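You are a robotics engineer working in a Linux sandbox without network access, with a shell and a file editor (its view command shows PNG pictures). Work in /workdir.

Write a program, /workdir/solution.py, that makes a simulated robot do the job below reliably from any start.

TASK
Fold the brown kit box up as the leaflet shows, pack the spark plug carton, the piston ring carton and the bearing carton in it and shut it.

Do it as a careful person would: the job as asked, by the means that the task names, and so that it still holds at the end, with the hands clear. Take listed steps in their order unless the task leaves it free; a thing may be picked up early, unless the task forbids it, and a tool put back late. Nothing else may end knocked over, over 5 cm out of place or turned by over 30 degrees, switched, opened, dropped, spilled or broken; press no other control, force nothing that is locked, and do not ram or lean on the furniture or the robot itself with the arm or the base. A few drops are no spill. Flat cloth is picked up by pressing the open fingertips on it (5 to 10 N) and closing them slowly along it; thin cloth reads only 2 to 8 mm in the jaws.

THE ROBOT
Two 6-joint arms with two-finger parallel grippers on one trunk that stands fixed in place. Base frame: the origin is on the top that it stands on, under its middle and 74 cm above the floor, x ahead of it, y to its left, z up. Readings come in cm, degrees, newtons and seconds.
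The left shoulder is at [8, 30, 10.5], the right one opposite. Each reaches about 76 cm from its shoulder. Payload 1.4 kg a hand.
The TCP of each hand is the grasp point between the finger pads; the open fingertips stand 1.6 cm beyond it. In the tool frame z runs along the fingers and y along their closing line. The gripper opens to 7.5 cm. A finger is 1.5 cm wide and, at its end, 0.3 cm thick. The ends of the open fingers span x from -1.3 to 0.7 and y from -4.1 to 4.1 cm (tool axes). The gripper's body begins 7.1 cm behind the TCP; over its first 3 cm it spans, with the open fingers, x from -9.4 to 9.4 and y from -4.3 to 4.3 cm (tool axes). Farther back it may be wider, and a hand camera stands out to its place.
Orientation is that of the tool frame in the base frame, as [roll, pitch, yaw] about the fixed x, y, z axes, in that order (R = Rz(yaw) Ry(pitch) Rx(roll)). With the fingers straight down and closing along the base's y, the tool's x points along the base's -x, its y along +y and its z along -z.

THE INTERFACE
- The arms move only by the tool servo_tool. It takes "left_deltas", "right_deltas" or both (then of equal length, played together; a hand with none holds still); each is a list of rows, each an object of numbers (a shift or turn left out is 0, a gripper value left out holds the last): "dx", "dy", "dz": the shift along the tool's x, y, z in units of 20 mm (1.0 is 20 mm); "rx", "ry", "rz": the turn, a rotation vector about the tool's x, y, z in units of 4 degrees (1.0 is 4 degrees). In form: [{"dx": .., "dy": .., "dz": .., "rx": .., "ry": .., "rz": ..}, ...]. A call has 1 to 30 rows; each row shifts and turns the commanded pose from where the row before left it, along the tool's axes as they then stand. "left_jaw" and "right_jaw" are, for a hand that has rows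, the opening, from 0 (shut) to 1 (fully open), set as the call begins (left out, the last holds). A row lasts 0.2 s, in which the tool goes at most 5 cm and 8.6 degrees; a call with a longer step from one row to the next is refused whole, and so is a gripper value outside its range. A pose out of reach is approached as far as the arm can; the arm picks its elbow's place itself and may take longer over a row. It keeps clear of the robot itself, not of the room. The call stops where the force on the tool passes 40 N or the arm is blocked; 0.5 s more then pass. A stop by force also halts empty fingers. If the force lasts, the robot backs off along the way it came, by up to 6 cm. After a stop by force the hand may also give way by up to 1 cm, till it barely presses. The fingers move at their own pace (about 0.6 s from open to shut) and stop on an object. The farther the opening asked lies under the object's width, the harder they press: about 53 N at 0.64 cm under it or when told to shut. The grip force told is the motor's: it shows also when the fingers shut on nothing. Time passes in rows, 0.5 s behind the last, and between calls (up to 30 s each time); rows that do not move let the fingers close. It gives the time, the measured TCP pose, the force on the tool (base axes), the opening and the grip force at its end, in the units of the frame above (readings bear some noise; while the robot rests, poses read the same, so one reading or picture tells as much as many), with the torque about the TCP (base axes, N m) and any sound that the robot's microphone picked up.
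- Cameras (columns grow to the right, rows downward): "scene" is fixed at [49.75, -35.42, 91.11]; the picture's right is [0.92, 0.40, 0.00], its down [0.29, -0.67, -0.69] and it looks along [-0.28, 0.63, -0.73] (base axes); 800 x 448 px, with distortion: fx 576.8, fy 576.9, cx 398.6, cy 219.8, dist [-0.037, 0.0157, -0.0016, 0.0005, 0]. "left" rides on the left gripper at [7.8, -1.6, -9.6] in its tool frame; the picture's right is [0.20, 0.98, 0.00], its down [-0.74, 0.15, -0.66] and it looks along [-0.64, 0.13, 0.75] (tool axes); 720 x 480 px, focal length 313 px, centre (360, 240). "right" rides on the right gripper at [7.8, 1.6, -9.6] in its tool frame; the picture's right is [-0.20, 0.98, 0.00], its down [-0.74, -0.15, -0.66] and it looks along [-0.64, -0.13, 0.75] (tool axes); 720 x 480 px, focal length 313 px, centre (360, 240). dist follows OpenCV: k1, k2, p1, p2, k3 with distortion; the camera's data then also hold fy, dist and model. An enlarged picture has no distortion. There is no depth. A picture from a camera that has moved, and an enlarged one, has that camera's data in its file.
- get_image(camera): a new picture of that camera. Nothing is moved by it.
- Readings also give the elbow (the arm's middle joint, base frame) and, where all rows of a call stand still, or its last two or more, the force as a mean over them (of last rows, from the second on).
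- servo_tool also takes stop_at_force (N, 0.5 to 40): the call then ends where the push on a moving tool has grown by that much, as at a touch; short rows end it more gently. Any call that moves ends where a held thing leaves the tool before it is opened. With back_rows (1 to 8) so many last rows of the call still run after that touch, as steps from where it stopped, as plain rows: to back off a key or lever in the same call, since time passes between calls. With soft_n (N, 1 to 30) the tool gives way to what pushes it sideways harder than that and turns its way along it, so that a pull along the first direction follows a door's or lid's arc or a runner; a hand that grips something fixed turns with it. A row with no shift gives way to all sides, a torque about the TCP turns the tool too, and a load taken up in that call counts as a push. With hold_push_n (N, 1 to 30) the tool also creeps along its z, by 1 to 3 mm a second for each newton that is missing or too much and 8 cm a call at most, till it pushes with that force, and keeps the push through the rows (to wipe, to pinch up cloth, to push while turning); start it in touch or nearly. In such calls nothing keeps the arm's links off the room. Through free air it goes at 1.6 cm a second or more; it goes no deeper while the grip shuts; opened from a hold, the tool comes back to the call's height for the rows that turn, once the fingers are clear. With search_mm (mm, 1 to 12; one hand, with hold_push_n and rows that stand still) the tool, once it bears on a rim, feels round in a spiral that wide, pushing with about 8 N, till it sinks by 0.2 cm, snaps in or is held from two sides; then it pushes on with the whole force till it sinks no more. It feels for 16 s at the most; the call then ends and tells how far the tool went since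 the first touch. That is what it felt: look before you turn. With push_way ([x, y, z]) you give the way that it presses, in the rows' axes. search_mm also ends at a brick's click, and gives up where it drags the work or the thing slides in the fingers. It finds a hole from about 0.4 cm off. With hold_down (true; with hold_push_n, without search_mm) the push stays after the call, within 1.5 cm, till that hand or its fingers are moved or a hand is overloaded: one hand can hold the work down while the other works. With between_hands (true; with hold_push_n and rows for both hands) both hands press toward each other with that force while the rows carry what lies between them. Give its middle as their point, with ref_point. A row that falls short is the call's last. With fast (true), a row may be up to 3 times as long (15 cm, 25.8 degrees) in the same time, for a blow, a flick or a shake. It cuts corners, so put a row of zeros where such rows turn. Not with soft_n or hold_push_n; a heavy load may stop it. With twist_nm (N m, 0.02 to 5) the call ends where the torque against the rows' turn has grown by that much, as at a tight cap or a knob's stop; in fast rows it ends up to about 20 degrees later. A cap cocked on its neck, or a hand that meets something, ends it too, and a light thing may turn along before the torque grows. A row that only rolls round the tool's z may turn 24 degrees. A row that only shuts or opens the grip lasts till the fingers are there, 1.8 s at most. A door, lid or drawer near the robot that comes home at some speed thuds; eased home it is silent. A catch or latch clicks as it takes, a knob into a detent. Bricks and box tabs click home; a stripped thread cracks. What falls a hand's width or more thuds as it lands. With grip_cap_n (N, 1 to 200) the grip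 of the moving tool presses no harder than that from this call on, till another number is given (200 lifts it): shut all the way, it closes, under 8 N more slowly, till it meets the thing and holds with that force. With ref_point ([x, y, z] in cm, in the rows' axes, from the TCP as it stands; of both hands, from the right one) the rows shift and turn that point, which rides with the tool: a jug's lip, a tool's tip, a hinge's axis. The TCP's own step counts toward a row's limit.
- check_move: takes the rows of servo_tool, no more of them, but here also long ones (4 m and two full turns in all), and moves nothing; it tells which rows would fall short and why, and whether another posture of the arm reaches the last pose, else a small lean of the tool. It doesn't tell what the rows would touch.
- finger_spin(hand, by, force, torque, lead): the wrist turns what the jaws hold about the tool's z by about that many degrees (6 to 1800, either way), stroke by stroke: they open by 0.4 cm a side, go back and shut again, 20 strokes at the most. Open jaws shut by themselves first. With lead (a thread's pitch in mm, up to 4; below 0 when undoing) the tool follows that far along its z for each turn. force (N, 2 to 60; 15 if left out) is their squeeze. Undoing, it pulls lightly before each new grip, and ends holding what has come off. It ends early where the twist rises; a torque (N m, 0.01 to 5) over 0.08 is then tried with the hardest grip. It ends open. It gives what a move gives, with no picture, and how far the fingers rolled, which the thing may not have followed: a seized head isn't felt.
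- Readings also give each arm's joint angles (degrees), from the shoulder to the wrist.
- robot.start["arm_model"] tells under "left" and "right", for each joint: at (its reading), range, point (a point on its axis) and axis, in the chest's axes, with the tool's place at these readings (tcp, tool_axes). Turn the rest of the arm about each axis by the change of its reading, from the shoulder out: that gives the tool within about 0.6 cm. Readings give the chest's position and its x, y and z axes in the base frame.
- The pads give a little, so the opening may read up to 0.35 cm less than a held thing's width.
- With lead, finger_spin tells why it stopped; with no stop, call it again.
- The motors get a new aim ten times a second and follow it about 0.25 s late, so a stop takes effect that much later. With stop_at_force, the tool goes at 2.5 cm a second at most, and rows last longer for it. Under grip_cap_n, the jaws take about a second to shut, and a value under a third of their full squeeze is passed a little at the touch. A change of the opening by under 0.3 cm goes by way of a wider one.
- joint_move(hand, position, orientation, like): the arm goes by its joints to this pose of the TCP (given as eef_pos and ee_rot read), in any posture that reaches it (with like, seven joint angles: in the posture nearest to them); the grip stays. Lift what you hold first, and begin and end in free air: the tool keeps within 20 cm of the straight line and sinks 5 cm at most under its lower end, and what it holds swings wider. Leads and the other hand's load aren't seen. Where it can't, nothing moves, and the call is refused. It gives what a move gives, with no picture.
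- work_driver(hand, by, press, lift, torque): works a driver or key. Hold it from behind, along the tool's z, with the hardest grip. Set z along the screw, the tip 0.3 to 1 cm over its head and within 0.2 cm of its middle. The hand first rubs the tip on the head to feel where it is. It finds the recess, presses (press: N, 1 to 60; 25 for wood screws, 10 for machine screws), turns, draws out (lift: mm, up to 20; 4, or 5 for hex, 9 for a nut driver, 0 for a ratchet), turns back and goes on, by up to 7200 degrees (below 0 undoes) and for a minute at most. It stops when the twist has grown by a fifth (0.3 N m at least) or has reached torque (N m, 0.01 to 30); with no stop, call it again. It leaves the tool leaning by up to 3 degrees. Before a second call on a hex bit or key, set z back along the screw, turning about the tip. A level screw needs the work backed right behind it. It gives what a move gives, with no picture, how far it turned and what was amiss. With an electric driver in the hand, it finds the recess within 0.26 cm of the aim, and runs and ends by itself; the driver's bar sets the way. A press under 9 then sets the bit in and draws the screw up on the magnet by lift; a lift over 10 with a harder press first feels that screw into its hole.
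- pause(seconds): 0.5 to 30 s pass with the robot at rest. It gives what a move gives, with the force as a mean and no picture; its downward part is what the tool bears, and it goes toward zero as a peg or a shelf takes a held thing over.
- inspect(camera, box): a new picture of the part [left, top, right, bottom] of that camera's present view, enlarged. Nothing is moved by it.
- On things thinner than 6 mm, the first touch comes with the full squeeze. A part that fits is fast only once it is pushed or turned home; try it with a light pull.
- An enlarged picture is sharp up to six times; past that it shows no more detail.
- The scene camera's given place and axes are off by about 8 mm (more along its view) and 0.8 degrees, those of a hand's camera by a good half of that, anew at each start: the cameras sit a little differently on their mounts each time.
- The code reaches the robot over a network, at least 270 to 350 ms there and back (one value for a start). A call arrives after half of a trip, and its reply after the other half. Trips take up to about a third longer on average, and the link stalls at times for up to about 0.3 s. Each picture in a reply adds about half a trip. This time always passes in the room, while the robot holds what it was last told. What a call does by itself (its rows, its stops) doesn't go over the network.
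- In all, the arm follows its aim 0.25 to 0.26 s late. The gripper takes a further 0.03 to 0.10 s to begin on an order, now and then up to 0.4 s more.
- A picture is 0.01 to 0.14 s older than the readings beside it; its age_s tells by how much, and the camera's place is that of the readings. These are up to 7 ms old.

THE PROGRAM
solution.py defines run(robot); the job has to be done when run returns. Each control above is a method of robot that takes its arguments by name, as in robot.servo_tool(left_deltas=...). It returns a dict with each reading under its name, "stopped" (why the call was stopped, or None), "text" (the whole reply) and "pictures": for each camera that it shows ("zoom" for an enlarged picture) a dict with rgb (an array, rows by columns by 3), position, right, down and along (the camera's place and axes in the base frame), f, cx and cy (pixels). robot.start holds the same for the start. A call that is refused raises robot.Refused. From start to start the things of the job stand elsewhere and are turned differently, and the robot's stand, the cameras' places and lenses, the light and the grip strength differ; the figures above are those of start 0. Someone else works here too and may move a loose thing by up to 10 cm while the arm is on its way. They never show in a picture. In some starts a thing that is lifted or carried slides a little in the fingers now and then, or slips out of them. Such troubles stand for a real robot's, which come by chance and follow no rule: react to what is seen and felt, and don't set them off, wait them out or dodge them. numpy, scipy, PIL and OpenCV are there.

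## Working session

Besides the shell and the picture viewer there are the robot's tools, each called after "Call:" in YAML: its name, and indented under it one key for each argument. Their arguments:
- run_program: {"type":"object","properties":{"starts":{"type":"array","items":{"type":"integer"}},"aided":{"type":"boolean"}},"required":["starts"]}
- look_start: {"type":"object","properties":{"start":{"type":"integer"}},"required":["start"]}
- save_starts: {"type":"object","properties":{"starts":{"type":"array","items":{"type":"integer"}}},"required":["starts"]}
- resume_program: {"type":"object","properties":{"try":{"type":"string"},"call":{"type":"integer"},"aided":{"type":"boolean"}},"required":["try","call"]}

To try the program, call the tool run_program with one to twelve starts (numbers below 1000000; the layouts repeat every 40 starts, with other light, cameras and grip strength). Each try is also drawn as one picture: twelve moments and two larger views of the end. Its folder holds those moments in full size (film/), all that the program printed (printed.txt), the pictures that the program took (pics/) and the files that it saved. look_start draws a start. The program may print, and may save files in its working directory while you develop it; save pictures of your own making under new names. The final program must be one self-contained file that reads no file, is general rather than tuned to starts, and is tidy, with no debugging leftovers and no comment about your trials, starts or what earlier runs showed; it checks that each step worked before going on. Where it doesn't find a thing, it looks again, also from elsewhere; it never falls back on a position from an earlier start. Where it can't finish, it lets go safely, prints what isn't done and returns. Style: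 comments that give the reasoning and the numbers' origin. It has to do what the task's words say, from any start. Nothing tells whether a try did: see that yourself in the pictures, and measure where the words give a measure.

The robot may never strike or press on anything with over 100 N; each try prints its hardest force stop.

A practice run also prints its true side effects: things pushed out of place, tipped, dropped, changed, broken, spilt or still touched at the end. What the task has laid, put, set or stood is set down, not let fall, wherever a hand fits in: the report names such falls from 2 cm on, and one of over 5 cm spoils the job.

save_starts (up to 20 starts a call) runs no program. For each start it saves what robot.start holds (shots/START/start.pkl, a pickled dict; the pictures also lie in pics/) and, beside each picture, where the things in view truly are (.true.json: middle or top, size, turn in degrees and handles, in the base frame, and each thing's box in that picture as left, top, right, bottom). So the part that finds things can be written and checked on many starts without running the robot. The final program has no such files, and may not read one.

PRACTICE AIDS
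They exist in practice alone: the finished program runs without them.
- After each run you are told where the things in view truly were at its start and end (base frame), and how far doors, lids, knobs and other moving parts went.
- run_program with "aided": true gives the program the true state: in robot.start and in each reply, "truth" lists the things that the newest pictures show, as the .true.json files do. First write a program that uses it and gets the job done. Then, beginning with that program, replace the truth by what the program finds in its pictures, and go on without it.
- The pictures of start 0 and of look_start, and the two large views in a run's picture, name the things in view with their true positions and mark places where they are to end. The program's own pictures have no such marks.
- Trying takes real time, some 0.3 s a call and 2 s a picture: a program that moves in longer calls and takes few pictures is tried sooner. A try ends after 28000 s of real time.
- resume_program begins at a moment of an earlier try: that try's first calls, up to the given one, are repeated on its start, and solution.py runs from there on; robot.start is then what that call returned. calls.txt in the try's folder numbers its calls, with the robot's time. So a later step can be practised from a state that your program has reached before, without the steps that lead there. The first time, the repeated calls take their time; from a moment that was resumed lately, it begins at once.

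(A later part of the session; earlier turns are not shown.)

```bash
cd /workdir && cat src/e_fold.py src/f_job.py
```

```text
# ---------------------------------------------------------------- hand movements at the box

DOWN = np.diag([-1.0, 1, -1])
Aim = namedtuple("Aim", "pose force point")
Step = namedtuple("Step", "hand aims jaw grip step still", defaults=(None, None, 2.0, 0))


class Hold:
    """A hand in a frame: fingers down, closing along its x, the camera toward one end of its y (flip),
    tipped toward -y by tilt. A lean is toward +x."""

    def __init__(self, frame, flip, tilt=0):
        self.frame, self.flip, self.tilt = frame, flip, tilt

    def at(self, x, y, z, lean=0, finger=0, push=(0, 0, 0)):
        """Puts the point of the tips' line that lies finger cm from its middle at (x, y, z)."""
        axes = rot(Y, lean) @ rot(X, self.tilt) @ rot(Z, -90 * self.flip) @ DOWN
        # The tips are 1.2 cm wide, and a tipped hand leads with a corner.
        point = vec(-0.6 * self.flip * np.sign(self.tilt), finger * self.flip, TIP)
        return Aim(self.frame @ pose(axes, vec(x, y, z) - axes @ point), self.frame[:3, :3] @ push, point)

    def along(self, angle, radius, y=0, **rest):
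        """The fingers along a panel that is folded by angle, their tips radius from its crease."""
        return self.at(radius * cos(angle), y, radius * sin(angle), 90 - angle, **rest)


def postures(aims, frames, hand):
    """Joint aims (frames, aims, 6) for aims that are given in each of these frames."""
    poses, forces, points = map(np.array, zip(*aims))
    frames = np.array(frames)
    q = joints(frames[:, None] @ poses, hand)
    loaded = forces.any(1)
    if loaded.any():
        forces = np.einsum("fij,aj->fai", frames[:, :3, :3], forces[loaded])
        q[:, loaded] += give(q[:, loaded].reshape(-1, 6), hand, forces.reshape(-1, 3),
                             np.tile(points[loaded], (len(frames), 1))).reshape(len(frames), -1, 6)
    return q


def script_room(script, frames):
    """The least room that the arms have in a list of steps, for each frame it could be played in."""
    frames, room, held = np.array(frames), np.full(len(frames), 9.0), {}
    for hand, aims, *_ in script:
        fit = room > 0
        if not aims or not fit.any():
            continue
        aims = aims[:-1:3] + aims[-1:]
        q = {hand: postures(aims, frames[fit], hand).reshape(-1, 6)}
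        gaps = own_room(q[hand], hand)
        if OTHER[hand] in held:
            q[OTHER[hand]] = postures(held[OTHER[hand]], frames[fit], OTHER[hand])[:, 0].repeat(len(aims), 0)
            gaps = np.minimum(gaps, arms_gap(q))
        room[fit], held[hand] = np.minimum(room[fit], gaps.reshape(fit.sum(), -1).min(1)), aims[-1:]
    return room


def pinch_up(box, name, hand, flip, tilt, y=0):
    hold, press = Hold(box.crease(name), flip, tilt), 28
    x = -1.5
    width = WALL * cos(box.angles[name]) - x - 0.2

    def pressed(opening):
        return hold.at(x, y, 0.05, 3, -opening / 2, -press * Z)._replace(point=vec(0, -0.2 * opening * flip, TIP))

    return [Step(hand, [hold.at(x, y, 3.5, 3, -OPEN / 2)], jaw=OPEN),
            Step(hand, [hold.at(x, y, 0.2, 3, -OPEN / 2), pressed(OPEN)], step=1, still=1),
            Step(hand, [pressed(width)], jaw=0, grip=15, still=6),
            Step(hand, [hold.at(x, y, 0.05, -lean, -width / 2, -press * Z) for lean in range(0, 41, 8)], step=1),
            Step(hand, [hold.at(x, y, 0.2, -30, -OPEN / 2)], jaw=OPEN, still=1),
            Step(hand, [hold.at(x, y, 4, -15, -OPEN / 2)])]


def scoop_over(box, name, hand, flip, tilt, y=0, width=WALL, top=146, lean=36):
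    hold, opening = Hold(box.crease(name), flip, tilt), 3.0
    edge, high = width * cos(box.angles[name]), width * sin(box.angles[name])
    depth = min(2.8, high / cos(lean))
    x, z = edge - depth * sin(lean) - 0.5, high - depth * cos(lean) - 0.1
    radius = width - 2.7
    return [Step(hand, [hold.at(edge + 1.2, y, 4, lean, opening / 2)], jaw=opening),
            Step(hand, [hold.at(edge + 1.2, y, z, lean, opening / 2), hold.at(x, y, z, lean, opening / 2)], step=1.5),
            Step(hand, [hold.at(x - 0.5, y, z + 0.5, lean)], jaw=0, grip=35, step=0.4, still=3),
            Step(hand, [hold.along(a, radius, y) for a in np.linspace(90 - lean, top, 10)], still=1),
            Step(hand, [hold.along(a, radius + 0.5, y) for a in np.linspace(top, 82, 6)]),
            Step(hand, [], jaw=opening, still=1),
            Step(hand, [hold.along(85, width + 2.5, y)])]


def pin_down(hand, flip, y, tilt, press=20):
    hold = Hold(np.eye(4), flip, tilt)
    return [Step(hand, [hold.at(0, y, 8)], jaw=0.5),
            Step(hand, [hold.at(0, y, 0.4), hold.at(0, y, 0.1, push=-press * Z)], step=1.5)]


def wipe_ear(box, name, hand, flip, tilt, top=160):
    s, e = np.sign(PANELS[name][1])
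    side = box.angles[PANELS[name][0]]
    hold, opening, radius, low = Hold(np.eye(4), flip, -e * tilt), 6.5, 4.3, 2.6

    def at(angle, z=low, force=0):
        x = HALF_WIDTH + low * cos(side) / 2 - radius * sin(angle) + (1 + 2 * cos(side)) * max(cos(angle), 0)
        return hold.at(s * x, e * (7.7 + radius * cos(angle)), z, s * (90 - side) / 2, -s * opening / 2,
                       force * vec(-s * cos(angle), -e * sin(angle), 0))

    return [Step(hand, [at(-22, 8)], jaw=opening),
            Step(hand, [at(-22)] + [at(a, force=1 + a / 100) for a in np.linspace(0, top, 11)], step=1.5),
            Step(hand, [at(120), at(90), at(60), at(60, 8.5)])]


def grip_wall(box, name, hand, flip, tilt=0, y=0):
    hold, angle = Hold(box.crease(name), flip, tilt), box.angles[name]
    return [Step(hand, [hold.along(angle, WALL + 2.5, y)], jaw=3.5),
            Step(hand, [hold.along(angle, 2.3, y)]),
            Step(hand, [], jaw=0, grip=45, still=3)]


def let_go(gripping):
    return [Step(gripping[0].hand, [], jaw=3.0, still=1), gripping[0]._replace(jaw=None)]


def moved(aim, by, force=None):
    return Aim(by @ aim.pose, by[:3, :3] @ aim.force if force is None else force, aim.point)


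def carry(box, name, hand, flip, tilt, frames):
    """Slides the box through these frames by a wall that stands."""
    start = grip_wall(box, name, hand, flip, tilt)
    return ([step._replace(aims=[moved(aim, frames[0]) for aim in step.aims]) for step in start]
            + [Step(hand, [moved(start[1].aims[0], frame) for frame in frames], step=3, still=1)]
            + [step._replace(aims=[moved(aim, frames[-1]) for aim in step.aims]) for step in let_go(start)])


def drag(spot, hand, flip, tilt, frames):
    """Slides a flat thing through these frames under the open fingertips, which stand along its y.
    They hold on it with a friction of about 1, and it on the bench with about 0.4."""
    hold, press = Hold(pose(rot(Z, 90), spot), flip, tilt), 14
    ways = np.gradient([apply(frame, spot) for frame in frames], axis=0)
    ways /= np.hypot(np.linalg.norm(ways, axis=1), 0.3)[:, None]
    down = hold.at(0, 0, -0.2, push=-press * Z)
    return [Step(hand, [moved(hold.at(0, 0, 4), frames[0])], jaw=OPEN),
            Step(hand, [moved(hold.at(0, 0, 0.2), frames[0]), moved(down, frames[0])]
                 + [moved(down, frame, press * (0.45 * way - Z)) for frame, way in zip(frames, ways)], still=2),
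            Step(hand, [moved(aim, frames[-1]) for aim in (down, hold.at(0, 0, 0), hold.at(0, 0, 4))])]


def tip_box(box, name, wall, hand, flip, tilt, y=0, by=50):
    """Folds the front or the back wall against the bench, by tipping the box over that crease."""
    start, crease = grip_wall(box, wall, hand, flip, tilt, y), box.crease(name)
    arc = [moved(start[1].aims[0], crease @ pose(rot(Y, a)) @ np.linalg.inv(crease), -4 * a / by * Z)
           for a in np.linspace(0, by, 7)]
    return start + [Step(hand, arc, still=1), Step(hand, arc[::-1])] + let_go(start)


def lift_pin(pin):
    return [Step(pin[0].hand, [pin[1].aims[0], pin[0].aims[0]], step=3)]


# ---------------------------------------------------------------- the job

FLIPS = (1, -1)
POSTS = vec((0, 0), (6, 30), (6, -30))  # the pole and the arms' feet; only flat card passes under them
TRAY_HALF = vec(6.5, 12.5)
PLACES = vec(*itertools.product(range(16, 33, 2), range(-40, 41, 3), range(-180, 180, 10)))


def frames_of(places):
    x, y, yaw = np.transpose(places)
    return np.array([[cos(yaw), -sin(yaw), 0 * x, x], [sin(yaw), cos(yaw), 0 * x, y],
                     [0 * x, 0 * x, 1 + 0 * x, 0 * x], [0 * x, 0 * x, 0 * x, 1 + 0 * x]]).transpose(2, 0, 1)


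def choices(*lists):
    return itertools.product(*lists)


class Job:
    def __init__(self, arms, eyes):
        self.arms, self.eyes = arms, eyes
        self.box, self.tray = None, None

    def look(self, *names):
        self.box, self.tray = self.eyes.look(names)

    def park(self, hand):
        goal = from_wrist_terms(vec(-10, 28, 15, 10, 90, 0), hand)
        if abs(joints(goal, hand) - self.arms.posture(hand)).max() > 5:
            self.arms.travel(hand, goal)

    def play(self, script, frame=np.eye(4)):
        arms, waiting = self.arms, set(HANDS)
        aims = [postures(step.aims, [frame], step.hand)[0] if step.aims else [] for step in script]
        first = script[0].hand
        own = np.vstack([q for step, q in zip(script, aims) if step.hand == first and step.aims])
        if arms_gap({first: own, OTHER[first]: arms.posture(OTHER[first])}).min() < 5:
            self.park(OTHER[first])
        for step, q in zip(script, aims):
            hand, poses = step.hand, [tool_pose(each, step.hand) for each in q]
            if hand in waiting:
                waiting.remove(hand)
                arms.travel(hand, poses[0], jaw=step.jaw)
            else:
                arms.move({hand: poses}, {} if step.jaw is None else {hand: step.jaw}, step.grip, step.step,
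                          still=step.still)
            self.eyes.note(step)

    def roomiest(self, scripts, frame=np.eye(4)):
        """The first of the scripts that has ample room, else the one with the most."""
        rooms = np.minimum([script_room(script, [frame])[0] for script in scripts], 2.5)
        return scripts[int(np.argmax(rooms))], rooms.max()

    def clear_at(self, box, places):
        """Whether the box would lie clear of the tray, the robot and the leaflet at each place."""
        corners = box.at((0, 0, 0)).corners()
        corners = np.vstack([corners, (corners + corners * (-1, 1, 1)) / 2])
        points = np.einsum("fij,nj->fni", frames_of(places), np.insert(corners, 3, 1, 1))
        on_tray = (abs(points @ np.linalg.inv(planar(*self.tray)).T)[..., :2] < TRAY_HALF + 1).all(2)
        at_post = (np.linalg.norm(points[:, :, None, :2] - POSTS, axis=3).min(2) < 7) & (corners[:, 2] > 0.7)
        return ~(on_tray | at_post | (points[..., 0] > FAR_LIMIT) | (points[..., 0] < -8)).any(1)

    def way_to(self, goal):
        """Places that lead the box to goal, drawn in where it would swing out; and how many are not clear."""
        start, change, ways = self.box.place, goal - self.box.place, []
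        corners = self.box.at((0, 0, 0)).corners()
        for turn in (wrap(change[2]), wrap(change[2]) - np.copysign(360, wrap(change[2]))):
            share = np.linspace(0, 1, 3 + int(np.hypot(*change[:2]) / 4 + abs(turn) / 10))[:, None]
            way = start + share * (*change[:2], turn)
            reach = frames_of(way)[:, 0, :3] @ corners.T
            way[1:, 0] = np.clip(way[:, 0], -7.9 - reach.min(1), FAR_LIMIT - 0.1 - reach.max(1))[1:]
            ways.append((np.sum(~self.clear_at(self.box, way)[2:]), way))
        return min(ways, key=lambda pair: pair[0])

    def move_box(self, goal):
        for attempt in range(6):
            miss = goal - self.box.place
            if attempt and np.hypot(*miss[:2]) < 1.5 and abs(wrap(miss[2])) < 4:
                return
            frames, box = frames_of(self.way_to(goal)[1]), self.box.at((0, 0, 0))
            walls = [name for name in ("left side", "right side") if box.angles[name] > 60]
            spots = [(x * s, y, CARD) for x, y in ((11.8, 7.2), (11.8, -7.2), (10.4, 19.3)) for s in (1, -1)]
            # One hold may not last the whole way; then the next takes over.
            for count in range(len(frames), 1, -1):
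                ways = list(choices(HANDS, FLIPS, (0, 20, -20), [frames[:count]]))
                script, room = self.roomiest(
                    [carry(box, name, *way) for way in ways for name in walls]
                    or [drag(spot, *way) for way in ways for spot in spots])
                if room > 1.5:
                    break
            self.play(script)
            self.look()

    def work(self, scripts, after=None):
        """Plays the best of scripts(box), after moving the box to where the arms have room for it."""
        for attempt in range(4):
            box = self.box.at((0, 0, 0))
            options, result = scripts(box), box.folded(after or {})
            script, room = self.roomiest(options, self.box.frame)
            if room > (1.5, 0.5)[attempt > 0] and (attempt or self.clear_at(result, [self.box.place])[0]):
                return self.play(script, self.box.frame)
            places = PLACES[self.clear_at(box, PLACES) & self.clear_at(result, PLACES)]
            rooms = np.max([script_room(script, frames_of(places)) for script in options], 0)
            change = places - self.box.place
            worth = np.minimum(rooms, 3.5) - np.hypot(*change.T[:2]) / 40 - abs(wrap(change[:, 2])) / 120
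            goal = min(places[np.argsort(-worth)[:12]], key=lambda place: self.way_to(place)[0])
            print('goal', goal, rooms[(places == goal).all(1)], 'here', round(room, 1))
            self.move_box(goal)
        raise Trouble("no room for the arms")

    def raise_side(self, name):
        def whole(box, hand, flip, tilt, y):
            raised = box.folded({name: max(box.angles[name], 15)})
            return pinch_up(box, name, hand, flip, tilt / 2, y), scoop_over(raised, name, hand, flip, tilt, y)

        ways = [(hand, flip, tilt, y) for tilt, y, hand, flip in choices((0, -20, 20), (0, -3, 3), HANDS, FLIPS)]
        for attempt in range(5):
            if self.box.angles[name] > 68:
                return
            if self.box.angles[name] < 12:
                self.work(lambda box: [pinch_up(box, name, h, f, t / 2, y) for h, f, t, y in ways], {name: 76})
            else:
                self.work(lambda box: [scoop_over(box, name, *way) for way in ways], {name: 76})
            self.look(name)
        raise Trouble("side")

    def fold_ear(self, name):
        e = np.sign(PANELS[name][1][1])
        for attempt in range(3):
            if self.box.angles[name] > 70:
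                return

            def scripts(box):
                return [pin + wipe_ear(box, name, hand, e, tilt) + lift_pin(pin)
                        for tilt, hand, flip in choices((32, 22), HANDS, FLIPS)
                        for pin in [pin_down(OTHER[hand], flip, -14 * e, 20 * e)]]
            self.work(scripts)
            self.look(name)
```

```bash
cd /workdir && cat src/dev.py x/lib.py mk ls.py lb.py fl pr lg.py; echo ------; cat sim.py
```

```text
# ---- development only
import pickle, builtins
from PIL import Image
np.set_printoptions(precision=2, suppress=True, linewidth=200)
_out = []
def print(*a):
    if not _out: _out.append(open('out.txt', 'w'))
    builtins.print(*a, file=_out[0], flush=True)
DQ15 = {'left': vec(-2.7, 1, .4, .3, -4.2, -4), 'right': vec(-.9, .1, .2, .6, -.2, -3)}
short = lambda n: ''.join(w[0] for w in n.split()) if n != 'lid' else n
class Spy:
    def __init__(s, robot):
        s.r, s.start, s.Refused, s.truth, s.log, s.local = robot, robot.start, robot.Refused, {}, [], type(robot).__name__ == 'Sim'
        s.note('start', robot.start, {})
    def note(s, name, r, k):
        if 'left_eef_pos' in r: s.last = r
        s.now = {t['name'].replace('brown kit box ', ''): t for t in r.get('truth', [])}; s.truth.update(s.now)
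        s.log.append(dict(name=name, read={k: v for k, v in s.last.items() if k not in ('pictures', 'truth', 'text')}, truth=s.now, pics=r['pictures'], args=k))
        extra = [l for l in r['text'].split('\n') if l and not l.startswith(('clock', 'left_', 'right_', 'chest', 'left joints', 'right joints', 'stops so'))]
        if extra and name == 'servo_tool': print('  !', len(s.log) - 1, [e[:200] for e in extra])
        return r
    def __getattr__(s, name): return lambda **k: s.note(name, getattr(s.r, name)(**k), k)
    def box(s):
        b = s.truth['brown kit box']; return Box((*b['centre'][:2], b['yaw']), {n: s.truth[n]['now'] for n in FOLDS if n in s.truth})
    def say(s, tag, *hs, **view):
        a = s.arms; Bi = np.linalg.inv(s.box().frame); b = s.now.get('brown kit box', {}); f = lambda v: str(np.round(v, 1).tolist()).replace(' ', '')
        print(len(s.log) - 1, tag, *[f"{h[0]} c{f(apply(Bi @ a.aimed(h), TIP * Z))} r{f(apply(Bi @ a.pose(h), TIP * Z))} F{f(Bi[:3, :3] @ a.force(h))} o{a.opening(h)}" for h in hs], '|', f(b.get('centre', 0)), b.get('yaw'), b.get('tilt') or '',
              ' '.join(f"{short(k)}={t['now']:.0f}" for k, t in s.now.items() if abs(t.get('now', 0)) > 1.5), s.r.contacts() if s.local and view.pop('c', 0) else '')
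        if s.local and view: s.r.snap(tag, **view)
    def zoom(s, P, rad, name=None):
        if s.local: return
        c = s.__dict__.get('sc') or s.start['pictures'].get('scene') or s.get_image(camera='scene')['pictures']['scene']; s.sc = c
        d = np.asarray(P) - c['position']; z = d @ c['along']; u = d @ c['right'] / z * c['f'] + c['cx']; v = d @ c['down'] / z * c['f'] + c['cy']; k = rad / z * c['f']
        r = s.inspect(camera='scene', box=[int(max(0, u - k)), int(max(0, v - k)), int(min(800, u + k)), int(min(448, v + k))])
        if name: Image.fromarray(r['pictures']['zoom']['rgb']).save(name + '.png')
    def see(s, *cams):
        for c in cams or ['scene']: s.get_image(camera=c)
        return s.box()
def run(robot):
    s = Spy(robot); s.arms = a = Arms(s)
    if not s.local: a.zero_error = DQ15
    try: exp(s, a)
    except Trouble as e: print('TROUBLE', e)
    finally:
        print('clock', s.last['clock'])
        if not s.local: pickle.dump(s.log, open('log.pkl', 'wb'))
def best_hold(frame, keys, hands=HANDS, tilts=(0, -10, 10, -20, 20)):
    c = [Hold(h, frame, f, t) for h in hands for f in (1, -1) for t in tilts]
    r = [min(3, k.room(keys(k))) - abs(k.tilt) / 30 for k in c]; k = c[int(np.argmax(r))]
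    print('hold', k.hand, k.flip, k.tilt, round(k.room(keys(k)), 1)); return k
def park(a, h): a.travel(h, from_wrist_terms(vec(-10, 30, 16, 10, 90, 0), h))
P=globals().get('P',{})
class TrueEyes:
    verbose=0;view={}
    def __init__(e,s): e.s=s
    def look(e,names):
        s=e.s;seen=set()
        for c in('scene',getattr(e,'h','left'),OTHER[getattr(e,'h','left')]):
            s.see(c);seen|=set(s.now)
            if seen>={'brown kit box',*names}: break
        s.now={k:s.truth[k] for k in seen};s.say('look');t=s.truth.get('spares tray',dict(centre=(28,48),yaw=18));return s.box(),(*t['centre'][:2],t['yaw'])
    def note(e,step):
        e.h=step.hand
        if e.verbose: e.s.say('  step',step.hand,**e.view)
def job(s,a):
    j=Job(a,TrueEyes(s));j.look(*FOLDS);return j
#!/bin/bash
# mk exp.py [out]: experiment build
cd /workdir; cat src/[a-f]_*.py src/dev.py x/lib.py $1 > ${2:-solution.py}
"""ls.py exp.py [k=v ...]: run an experiment on the replica; exp.py may define setup(**k)->Sim"""
import sys,os,runpy,subprocess
sys.path.insert(0,'/workdir');import sim
d=f'/tmp/ls{os.getpid()}';os.makedirs(d);subprocess.run(['/workdir/mk',sys.argv[1],d+'/s.py']);os.chdir(d)
P={k:eval(v) for k,v in (a.split('=',1) for a in sys.argv[2:])}
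g=runpy.run_path('s.py',dict(P=P,Sim=sim.Sim,layout=sim.layout));r=g['setup']()
try: g['run'](r)
finally: r.film();print(open('out.txt').read())
"""lb.py exp.py k=[values] ...: sweep on the replica, prints lines starting with RES (and TROUBLE)"""
import sys,os,runpy,subprocess,itertools,multiprocessing as mp
os.environ['OMP_NUM_THREADS']=os.environ['OPENBLAS_NUM_THREADS']='1'
sys.path.insert(0,'/workdir');import sim
S=f'/tmp/lb{os.getpid()}.py';subprocess.run(['/workdir/mk',sys.argv[1],S])
G={k:(lambda v:list(v) if isinstance(v,(list,range)) else [v])(eval(v)) for k,v in (a.split('=',1) for a in sys.argv[2:])}
seeds=G.pop('seed',[0])
def one(P):
    d=f'/tmp/ls{os.getpid()}';os.makedirs(d,exist_ok=True);os.chdir(d)
    g=runpy.run_path(S,dict(P=P,Sim=sim.Sim,layout=sim.layout));r=g['setup']();r.snap=lambda *a,**k:0;g['run'](r)
    t=open('out.txt').read()
    return ' '.join(l.replace('RES ','') for l in t.split('\n') if l.startswith(('RES','TROUBLE')))+('*' if 'ARM TOUCH' in t else '')
C=[dict(zip(G,v)) for v in itertools.product(*G.values())]
with mp.Pool(2) as p: R=p.map(one,[dict(c,seed=s) for c in C for s in seeds],1)
for i,c in enumerate(C): print(' '.join(f'{k}={v}' for k,v in c.items() if len(G[k])>1),':',' | '.join(R[i*len(seeds):(i+1)*len(seeds)]))
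#!/bin/bash
sed "s/'base.left finger-*1': [0-9.]*,* *//g; s/right finger-1/B/g; s/right finger1/A/g; s/[lr]be=[0-9]* //g; s/inner wall/iw/g; s/front wall/fw/g; s/wall top/wt/g; s/left front ear/lfe/g; s/right front ear/rfe/g; s/'//g; s/  step . c\[[^]]*\]//" | cut -c1-260
#!/bin/bash
cat $(ls -d /workdir/runs/* | tail -${1:-1} | head -1)/out.txt
import sys,glob,pickle,subprocess
exec(subprocess.run('cat src/[a-e]_*.py src/dev.py',shell=True,capture_output=True,text=True).stdout.replace('def print(','def _p('))
d=sorted(glob.glob('runs/*'))[-1] if len(sys.argv)<4 else glob.glob(f'runs/{sys.argv[3]}*')[0];L=pickle.load(open(d+'/log.pkl','rb'));B=np.eye(4);f=lambda v:str(np.round(v,1).tolist()).replace(' ','')
for i,l in enumerate(L):
    b=l['truth'].get('brown kit box')
    if b: B=planar(*b['centre'][:2],b['yaw'])
    if int(sys.argv[1])<=i<=int(sys.argv[2]) and l['name']=='servo_tool':
        r=l['read'];o=[]
        for h in HANDS:
            if h+'_deltas' in l['args']:
                q=joints(pose(Rotation.from_euler('xyz',r[h+'_ee_rot'],degrees=True).as_matrix(),r[h+'_eef_pos']),h)+DQ15[h]
                o+=[h[0],len(l['args'][h+'_deltas']),f(apply(np.linalg.inv(B)@tool_pose(q,h),TIP*Z)),'F'+f(B[:3,:3].T@r[h+'_contact_force']),r[h+'_opening']]
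        print(i,*o,b and (f(b['centre']),b['yaw']),' '.join(f"{short(k)}={t['now']:.0f}" for k,t in l['truth'].items() if abs(t.get('now',0))>1.5))
------
"""local replica: python3 sim.py START [solution.py]"""
import mujoco,numpy as np,json,glob,sys,os,runpy,cv2,pickle,collections
from scipy.spatial.transform import Rotation as Rot
from kin import ik,fk
import plan
S=lambda *a:' '.join('%.6f'%(v/100) for v in np.ravel(a))
SD={'left':1,'right':-1}
def model(box,tray,mu=.4,mf=1.,kc=.02):
    meshes=[];H={}
    def prism(name,P,o):
        P=np.array(P,float)-o
        if len(P)==2: return f'<geom name="{name}" class="card" type="box" pos="{S(*P.mean(0),0)}" size="{S(*abs(P[1]-P[0])/2,.15)}"/>'
        meshes.append(f'<mesh name="{name}" vertex="{S([[*p,z] for p in P for z in(-.15,.15)])}"/>');return f'<geom name="{name}" class="card" type="mesh" mesh="{name}"/>'
    def panel(name,o,po,axis,P,length,kids=''):
        H[name]=length
        return f'<body name="{name}" pos="{S(o[0]-po[0],o[1]-po[1],0)}"><joint name="{name}" axis="{axis}" stiffness="{kc*length}" damping="{.0004*length}" armature="{3e-6*length}" frictionloss="{.0003*length}" range="-90 178"/>{prism(name,P,o)}{kids}</body>'
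    b=prism('base',[(-9.15,-6.9),(9.15,6.9)],(0,0));wings=''
    for n,s in(('left',-1),('right',1)):
        o=(9.15*s,0)
        ears=''.join(panel(f'{n} {m} ear',(9.15*s,6.57*t),o,f'{t} 0 0',np.array([(10,6.57),(9.4,7.3),(9.4,12.55),(13.25,12.55),(14.3,10.55),(14.3,6.57)])*(s,t),4.9) for m,t in(('front',-1),('back',1)))
        b+=panel(n+' side',o,(0,0),f'0 {-s} 0',[(9.15*s,-6.57),(14.46*s,6.57)],13.1,ears)
        wings+=panel(n+' lid wing',(8.68*s,18),(0,12.22),f'0 {-s} 0',np.array([(8.7,12.9),(10.3,13.7),(11.7,15.2),(13.2,17.8),(13.2,22.55),(8.7,24.3)])*(s,1),11.4)
    b+=panel('front wall',(0,-6.9),(0,0),'-1 0 0',[(-9.25,-6.9),(9.25,-12.21)],18.4,panel('wall top',(0,-12.21),(0,-6.9),'-1 0 0',[(-8.85,-12.21),(8.85,-12.88)],17.7,panel('inner wall',(0,-12.88),(0,-12.21),'-1 0 0',[(-8.82,-12.88),(8.82,-12.88),(8.55,-17.95),(-8.55,-17.95)],17.7)))
    b+=panel('back wall',(0,6.9),(0,0),'1 0 0',[(-9.15,6.9),(9.15,12.22)],18.3,panel('lid',(0,12.22),(0,6.9),'1 0 0',[(-8.68,12.22),(8.68,25.02)],17.6,wings+panel('lid flap',(0,25.02),(0,12.22),'1 0 0',[(-8.2,25.02),(8.2,25.02),(7.05,29.5),(-7.05,29.5)],16.4)))
    w=f'<body name="base" pos="{S(box[0],box[1],.15)}" euler="0 0 {box[2]}"><freejoint name="base"/>{b}</body>'
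    rim=''.join(f'<geom type="box" pos="{S(x,y,.5)}" size="{S(a,c,.5)}" mass=".02" rgba=".2 .2 .2 1"/>' for x,y,a,c in((6.35,0,.15,12.5),(-6.35,0,.15,12.5),(0,12.35,6.5,.15),(0,-12.35,6.5,.15)))
    w+=f'<body name="spares tray" pos="{S(tray[0],tray[1],0)}" euler="0 0 {tray[2]}"><freejoint/><geom type="box" pos="0 0 .002" size=".065 .125 .002" mass=".1" rgba=".2 .2 .2 1"/>{rim}</body>'
    a=np.radians(tray[2])
    for n,y,sz,c in(('spark plug',8.2,(8.6,2.2,2.2),'1 1 0'),('piston ring',.4,(5.6,5.6,1.7),'0 0 1'),('bearing',-8,(4.4,3.4,2),'0 1 0')):
        w+=f'<body name="{n} carton" pos="{S(tray[0]-y*np.sin(a),tray[1]+y*np.cos(a),.4+sz[2]/2)}" euler="0 0 {tray[2]}"><freejoint/><geom type="box" size="{S(np.array(sz)/2)}" mass=".06" rgba="{c} 1"/></body>'
    eq=act=''
    for k in(1,-1): meshes.append(f'<mesh name="f{k}" vertex="{S([(x,k*y,1.6-z) for x,t,z in((.6,.3,0),(-.6,.3,0),(.7,1.7,5.6),(-5.6,1,5.6),(-2,2,5.6),(.7,2.2,8.7),(-6.5,2.2,8.7)) for y in(0,t)])}"/>')
    for h,s in SD.items():
        def link(i,pos,ax,m,com,fr,kids):
            sp=''.join(f'<geom class="arm" size="{S(p[3])}" pos="{S(p[:3]*(1,s,1)+((4.4,0,16.6) if i==6 else 0))}"/>' for p in plan.P[plan.L==i] if not(i==6 and p[2]>-6))
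            return f'<body name="{h}{i}" pos="{S(pos)}" gravcomp="1"><joint name="{h}{i}" axis="{ax}" armature="{.032 if i<4 else .002}" frictionloss="{fr}" damping="{5 if i<4 else 1.5}" solimpfriction=".99 .999 .001"/><inertial pos="{S(com)}" mass="{m}" diaginertia=".001 .001 .001"/>{sp}{kids}</body>'
        f=''.join(f'<body name="{h} finger{k}" pos=".044 0 .166" gravcomp="1"><joint name="{h}f{k}" type="slide" axis="0 {k} 0" range="0 .0375" armature="1" damping="30" solreflimit=".005 1"/><geom class="arm" type="mesh" mesh="f{k}" mass=".07" priority="2" friction="{mf} .003" condim="4" rgba=".3 .3 .35 1"/></body>' for k in(1,-1))
        e=np.radians(13.76)
        w+=link(1,(6,30*s,10.5),'0 0 1',.3,(0,0,0),.45,link(2,(2,0,0),'0 1 0',1.4,(0,0,13),.7,link(3,(0,0,26.4),'0 1 0',1,(-5,0,12),.8,link(4,(-25.23*np.sin(e),0,25.23*np.cos(e)),'0 1 0',.45,(-4,0,6),.1,link(5,(0,0,7.4),'-1 0 0',.4,(0,0,1),.06,link(6,(0,0,0),'0 0 1',.6,(0,0,7),.05,f))))))
        eq+=f'<joint joint1="{h}f1" joint2="{h}f-1" solref=".004 1" solimp=".99 .999 .001"/>'
        act+=''.join(f'<position joint="{h}{i}" kp="{80 if i<4 else 10}"/>' for i in range(1,7))+f'<position joint="{h}f1" kp="30000" kv="300" forcerange="-80 80"/>'
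    eq+=''.join(f'<joint name="{n}" joint1="{n}" polycoef="1.5708 0 0 0 0" active="false" solref=".005 1" solimp=".99 .999 .001"/>' for n in('front wall','wall top','inner wall'))
    xml=f'''<mujoco><option timestep=".002" cone="elliptic" impratio="10" integrator="implicitfast" noslip_iterations="2"><flag multiccd="enable"/></option><default><geom friction=".4" solref=".005 1" solimp=".98 .999 .001" contype="1" conaffinity="3"/><default class="card"><geom density="200" friction="{mu}" rgba=".8 .6 .35 1"/></default><default class="arm"><geom contype="2" conaffinity="0" rgba=".7 .7 .8 1"/></default></default>
<asset>{''.join(meshes)}</asset><worldbody><geom type="plane" size="1 1 1" priority="1" rgba=".5 .55 .5 1"/><geom class="arm" type="cylinder" size=".022 .3" pos="0 0 .31"/>{w}</worldbody><equality>{eq}</equality><actuator>{act}</actuator></mujoco>'''
    return mujoco.MjModel.from_xml_string(xml),list(H)
def layout(n):
    T={}
    for f in glob.glob(f'/workdir/shots/{n%40}/pics/*.true.json'):
        for t in json.load(open(f))['things']: T[t['name']]=t
    g=lambda k:(*T[k]['centre'][:2],T[k]['yaw']) if k in T else (25,45,0)
    return g('brown kit box'),g('spares tray')
class Sim:
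    class Refused(Exception):pass
    def __init__(s,box,tray,err=0,seed=0,**k):
        s.m,s.H=model(box,tray,**k);m=s.m;s.d=d=mujoco.MjData(m);s.hi=np.array([m.joint(n).qposadr[0] for n in s.H]);s.rng=np.random.default_rng(seed)
        s.qi={h:[m.joint(f'{h}{i}').qposadr[0] for i in range(1,7)] for h in SD};s.ci={'left':0,'right':7};s.cmd={};s.jaw={h:1 for h in SD}
        s.off={h:s.rng.normal(0,1,3)*err*(1,1,.6) if 0 else s.rng.normal(0,1,3)*err*np.array([1,1,.6]) for h in SD}
        for h in SD:
            s.cmd[h]=fk(np.array([.5,25.3,76.8,78.6,89.6,.6]),SD[h]);d.qpos[s.qi[h]]=d.ctrl[s.ci[h]:s.ci[h]+6]=s.toq(s.cmd[h],h)
            d.joint(h+'f1').qpos=d.joint(h+'f-1').qpos=d.ctrl[s.ci[h]+6]=.0375
        s.frames=[];s.touch=collections.Counter();s.snd='';s.worst=9;s.wait(.1);s.start=s.rep()
    def toq(s,T,h):
        T=T.copy();T[:3,3]+=s.off[h];q=np.radians(ik(T,SD[h])[0]);k=SD[h];return np.array([-q[0]*k,q[1],q[2],q[3],k*(q[4]-np.pi/2),-k*q[5]])
    def read(s,h):
        q=np.degrees(s.d.qpos[s.qi[h]]);k=SD[h];q=np.array([-q[0]*k,q[1],q[2],q[3],90+k*q[4],-k*q[5]]);T=fk(q,k);T[:3,3]-=s.off[h];return T,q
    def wait(s,t,goal={}):
        m,d=s.m,s.d;n=max(1,round(t/.02));c0=d.ctrl.copy()
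        for i in range(n):
            for h in SD:
                c=s.ci[h]
                if h in goal: d.ctrl[c:c+6]=c0[c:c+6]+(goal[h]-c0[c:c+6])*(i+1)/n
                x=d.joint(h+'f1').qpos[0];lim=m.actuator_forcerange[c+6,1]/30000+.0012
                d.ctrl[c+6]=np.clip(d.ctrl[c+6]+np.clip((s.jaw[h]*.0375 if s.jaw[h] else -.003)-d.ctrl[c+6],-.0012,.0012),x-lim,x+lim)
            mujoco.mj_step(m,d,10)
            a=np.degrees(d.qpos[s.hi]);r=np.degrees(m.qpos_spring[s.hi])
            tg=a*(.41+.0013*a);r=r+np.maximum(np.minimum(a-8,tg)-r,0)*.01
            m.qpos_spring[s.hi]=np.radians(np.clip(r,np.minimum(a-8,.88*tg),a+5))
            if not d.eq_active[-1]:
                g=lambda n:np.degrees(d.joint(n).qpos[0]);f,t,w=g('front wall'),g('wall top'),g('inner wall')
                if f>83 and f+t+w>262 and t+w>172: d.eq_active[-3:]=1;s.snd='\nsound: click'
            if i%5==4:
                for j,c in enumerate(d.contact):
                    f=np.zeros(6);mujoco.mj_contactForce(m,d,j,f);a,b=sorted(m.body(m.geom_bodyid[g]).name for g in c.geom)
                    if (a[-1].isdigit() and 'finger' not in a or b[-1].isdigit() and 'finger' not in b) and f[0]>.05: s.touch[a,b]=max(s.touch[a,b],round(float(f[0]),1))
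    def contacts(s):
        m,d=s.m,s.d;o=collections.Counter()
        for j,c in enumerate(d.contact):
            f=np.zeros(6);mujoco.mj_contactForce(m,d,j,f);o['/'.join(sorted(m.body(m.geom_bodyid[g]).name for g in c.geom))]+=f[0]
        return {k:round(float(v),1) for k,v in o.items() if v>.3 and 'world' not in k and 'tray' not in k}
    def rep(s,text=''):
        m,d=s.m,s.d;r=dict(stopped=None,clock=d.time,pictures={},truth=[])
        if s.touch: text+='\nARM TOUCH '+str(dict(s.touch));s.touch.clear()
        r['text']='clock'+text+s.snd;s.snd=''
        for h in SD:
            T,q=s.read(h);jp,jr=np.zeros((2,3,m.nv));mujoco.mj_jac(m,d,jp,jr,T[:3,3]/100,m.body(h+'6').id);dof=[m.joint(f'{h}{i}').dofadr[0] for i in range(1,7)];c=s.ci[h]
            F=-np.linalg.solve(np.r_[jp,jr][:,dof].T,d.actuator_force[c:c+6])
            r.update({h+'_eef_pos':T[:3,3].round(2).tolist(),h+'_ee_rot':Rot.from_matrix(T[:3,:3]).as_euler('xyz',degrees=True).round(1).tolist(),h+'_contact_force':F[:3].round(1).tolist(),h+'_ft_torque':F[3:].round(2).tolist(),h+'_opening':round(float(d.joint(h+'f1').qpos[0])*200,2),h+'_grasp_force':round(abs(float(d.actuator_force[c+6]))/2,1),h+'_joint angles':np.insert(q,2,0).tolist()})
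        for n in['base','spares tray','spark plug carton','piston ring carton','bearing carton']:
            R=d.body(n).xmat.reshape(3,3);r['truth'].append(dict(name=n.replace('base','brown kit box'),centre=(d.body(n).xpos*100).round(1).tolist(),yaw=round(float(np.degrees(np.arctan2(R[1,0],R[0,0])))),tilt=round(float(np.degrees(np.arccos(min(1,R[2,2])))))))
        r['truth']+=[dict(name='brown kit box '+n,now=round(float(np.degrees(d.qpos[i])),1)) for n,i in zip(s.H,s.hi)]
        return r
    def servo_tool(s,**k):
        hs=[h for h in SD if h+'_deltas' in k];s.wait(.15);text='';worst=(.5,'')
        for h in hs:
            s.jaw[h]=k.get(h+'_jaw',s.jaw[h])
            if 'grip_cap_n' in k: s.m.actuator_forcerange[s.ci[h]+6]=np.array([-2,2])*min(42,k['grip_cap_n'])
        assert len(k[hs[0]+'_deltas'])<=30
        for i in range(len(k[hs[0]+'_deltas'])):
            for h in hs:
                r=k[h+'_deltas'][i];D=np.eye(4);D[:3,3]=[2*r.get(a,0) for a in('dx','dy','dz')];v=[4*r.get(a,0) for a in('rx','ry','rz')];D[:3,:3]=Rot.from_rotvec(v,degrees=True).as_matrix()
                if np.linalg.norm(v)>8.6 or np.linalg.norm(D[:3,3])>5: raise s.Refused('row too long')
                s.cmd[h]=s.cmd[h]@D;mg,q=plan.margins([s.cmd[h]],SD[h]);ap=plan.apart([s.cmd['left']],[s.cmd['right']])[0]
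                worst=min(worst,(min(mg.min(),ap),f'\nTIGHT {h} row {i} q{q[0].round()} joint,reach,own {mg[0].round(1)} apart {ap:.1f}'))
                if mg[0,:2].min()<0: text='\n'+h+' hand out of reach'
            if text:
                for h in hs: s.cmd[h]=s.read(h)[0]
                break
            s.wait(.2,{h:s.toq(s.cmd[h],h) for h in hs})
        s.wait(.25);r=s.rep(text+worst[1]);s.wait(.15);return r
    def pause(s,seconds): s.wait(min(seconds,2));return s.rep()
    def get_image(s,camera): s.wait(.2);return dict(s.rep(),pictures={camera:None})
    def check_move(s,**k): return dict(text='every row is in reach')
    def snap(s,label='',az=-30,el=20,dist=55,at=(0,0,5),fov=38):
        """view in the box frame: az 0 looks from +x"""
        m,d=s.m,s.d;R=d.body('base').xmat.reshape(3,3);yaw=np.arctan2(R[1,0],R[0,0]);a,e=np.radians(az)+yaw,np.radians(el);w,h=320,240
        u=-np.array([np.cos(a)*np.cos(e),np.sin(a)*np.cos(e),np.sin(e)]);p=d.body('base').xpos+Rot.from_euler('z',yaw).apply(at)/100-u*dist/100
        rt=np.cross(u,[0,0,1]);rt/=np.linalg.norm(rt);dn=np.cross(u,rt);f=w/2/np.tan(np.radians(fov/2));xx,yy=np.meshgrid(np.arange(w)-w/2,np.arange(h)-h/2)
        V=(u+xx[...,None]*rt/f+yy[...,None]*dn/f).reshape(-1,3);g=np.zeros(w*h,'i4');D=np.zeros(w*h);N=np.zeros(w*h*3)
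        for i in range(m.ngeom): n=m.body(m.geom_bodyid[i]).name;m.geom_group[i]=3 if n[-1] in'12345' and 'finger' not in n or m.geom_type[i]==5 else 0
        mujoco.mj_multiRay(m,d,p,V.ravel(),np.array([1,1,1,0,0,0],'u1'),1,-1,g,D,N,w*h,10)
        im=(m.geom_rgba[g,2::-1]*(.55+.45*N.reshape(-1,3)@(-u*.4+rt*.45+[0,0,.7]))[:,None]*255).clip(0,255).reshape(h,w,3).astype('u1');g=g.reshape(h,w)
        im[1:][g[1:]!=g[:-1]]=0;im[:,1:][g[:,1:]!=g[:,:-1]]=0;im=np.ascontiguousarray(im);cv2.putText(im,label,(3,14),0,.45,(0,255,255),1);s.frames.append(im)
    def film(s):
        F=s.frames
        if F: F=F+[F[0]*0]*(-len(F)%4);cv2.imwrite('/workdir/v/a.png',np.vstack([np.hstack(F[i:i+4]) for i in range(0,len(F),4)]))
    def fold(s,rest,lock=False):
        for n,a in rest.items():
            for k,i in zip(s.H,s.hi):
                if k.endswith(n): s.d.qpos[i],s.m.qpos_spring[i]=np.radians(np.broadcast_to(a,2))
        s.d.eq_active[-3:]=lock;s.wait(.5);s.start=s.rep()
```

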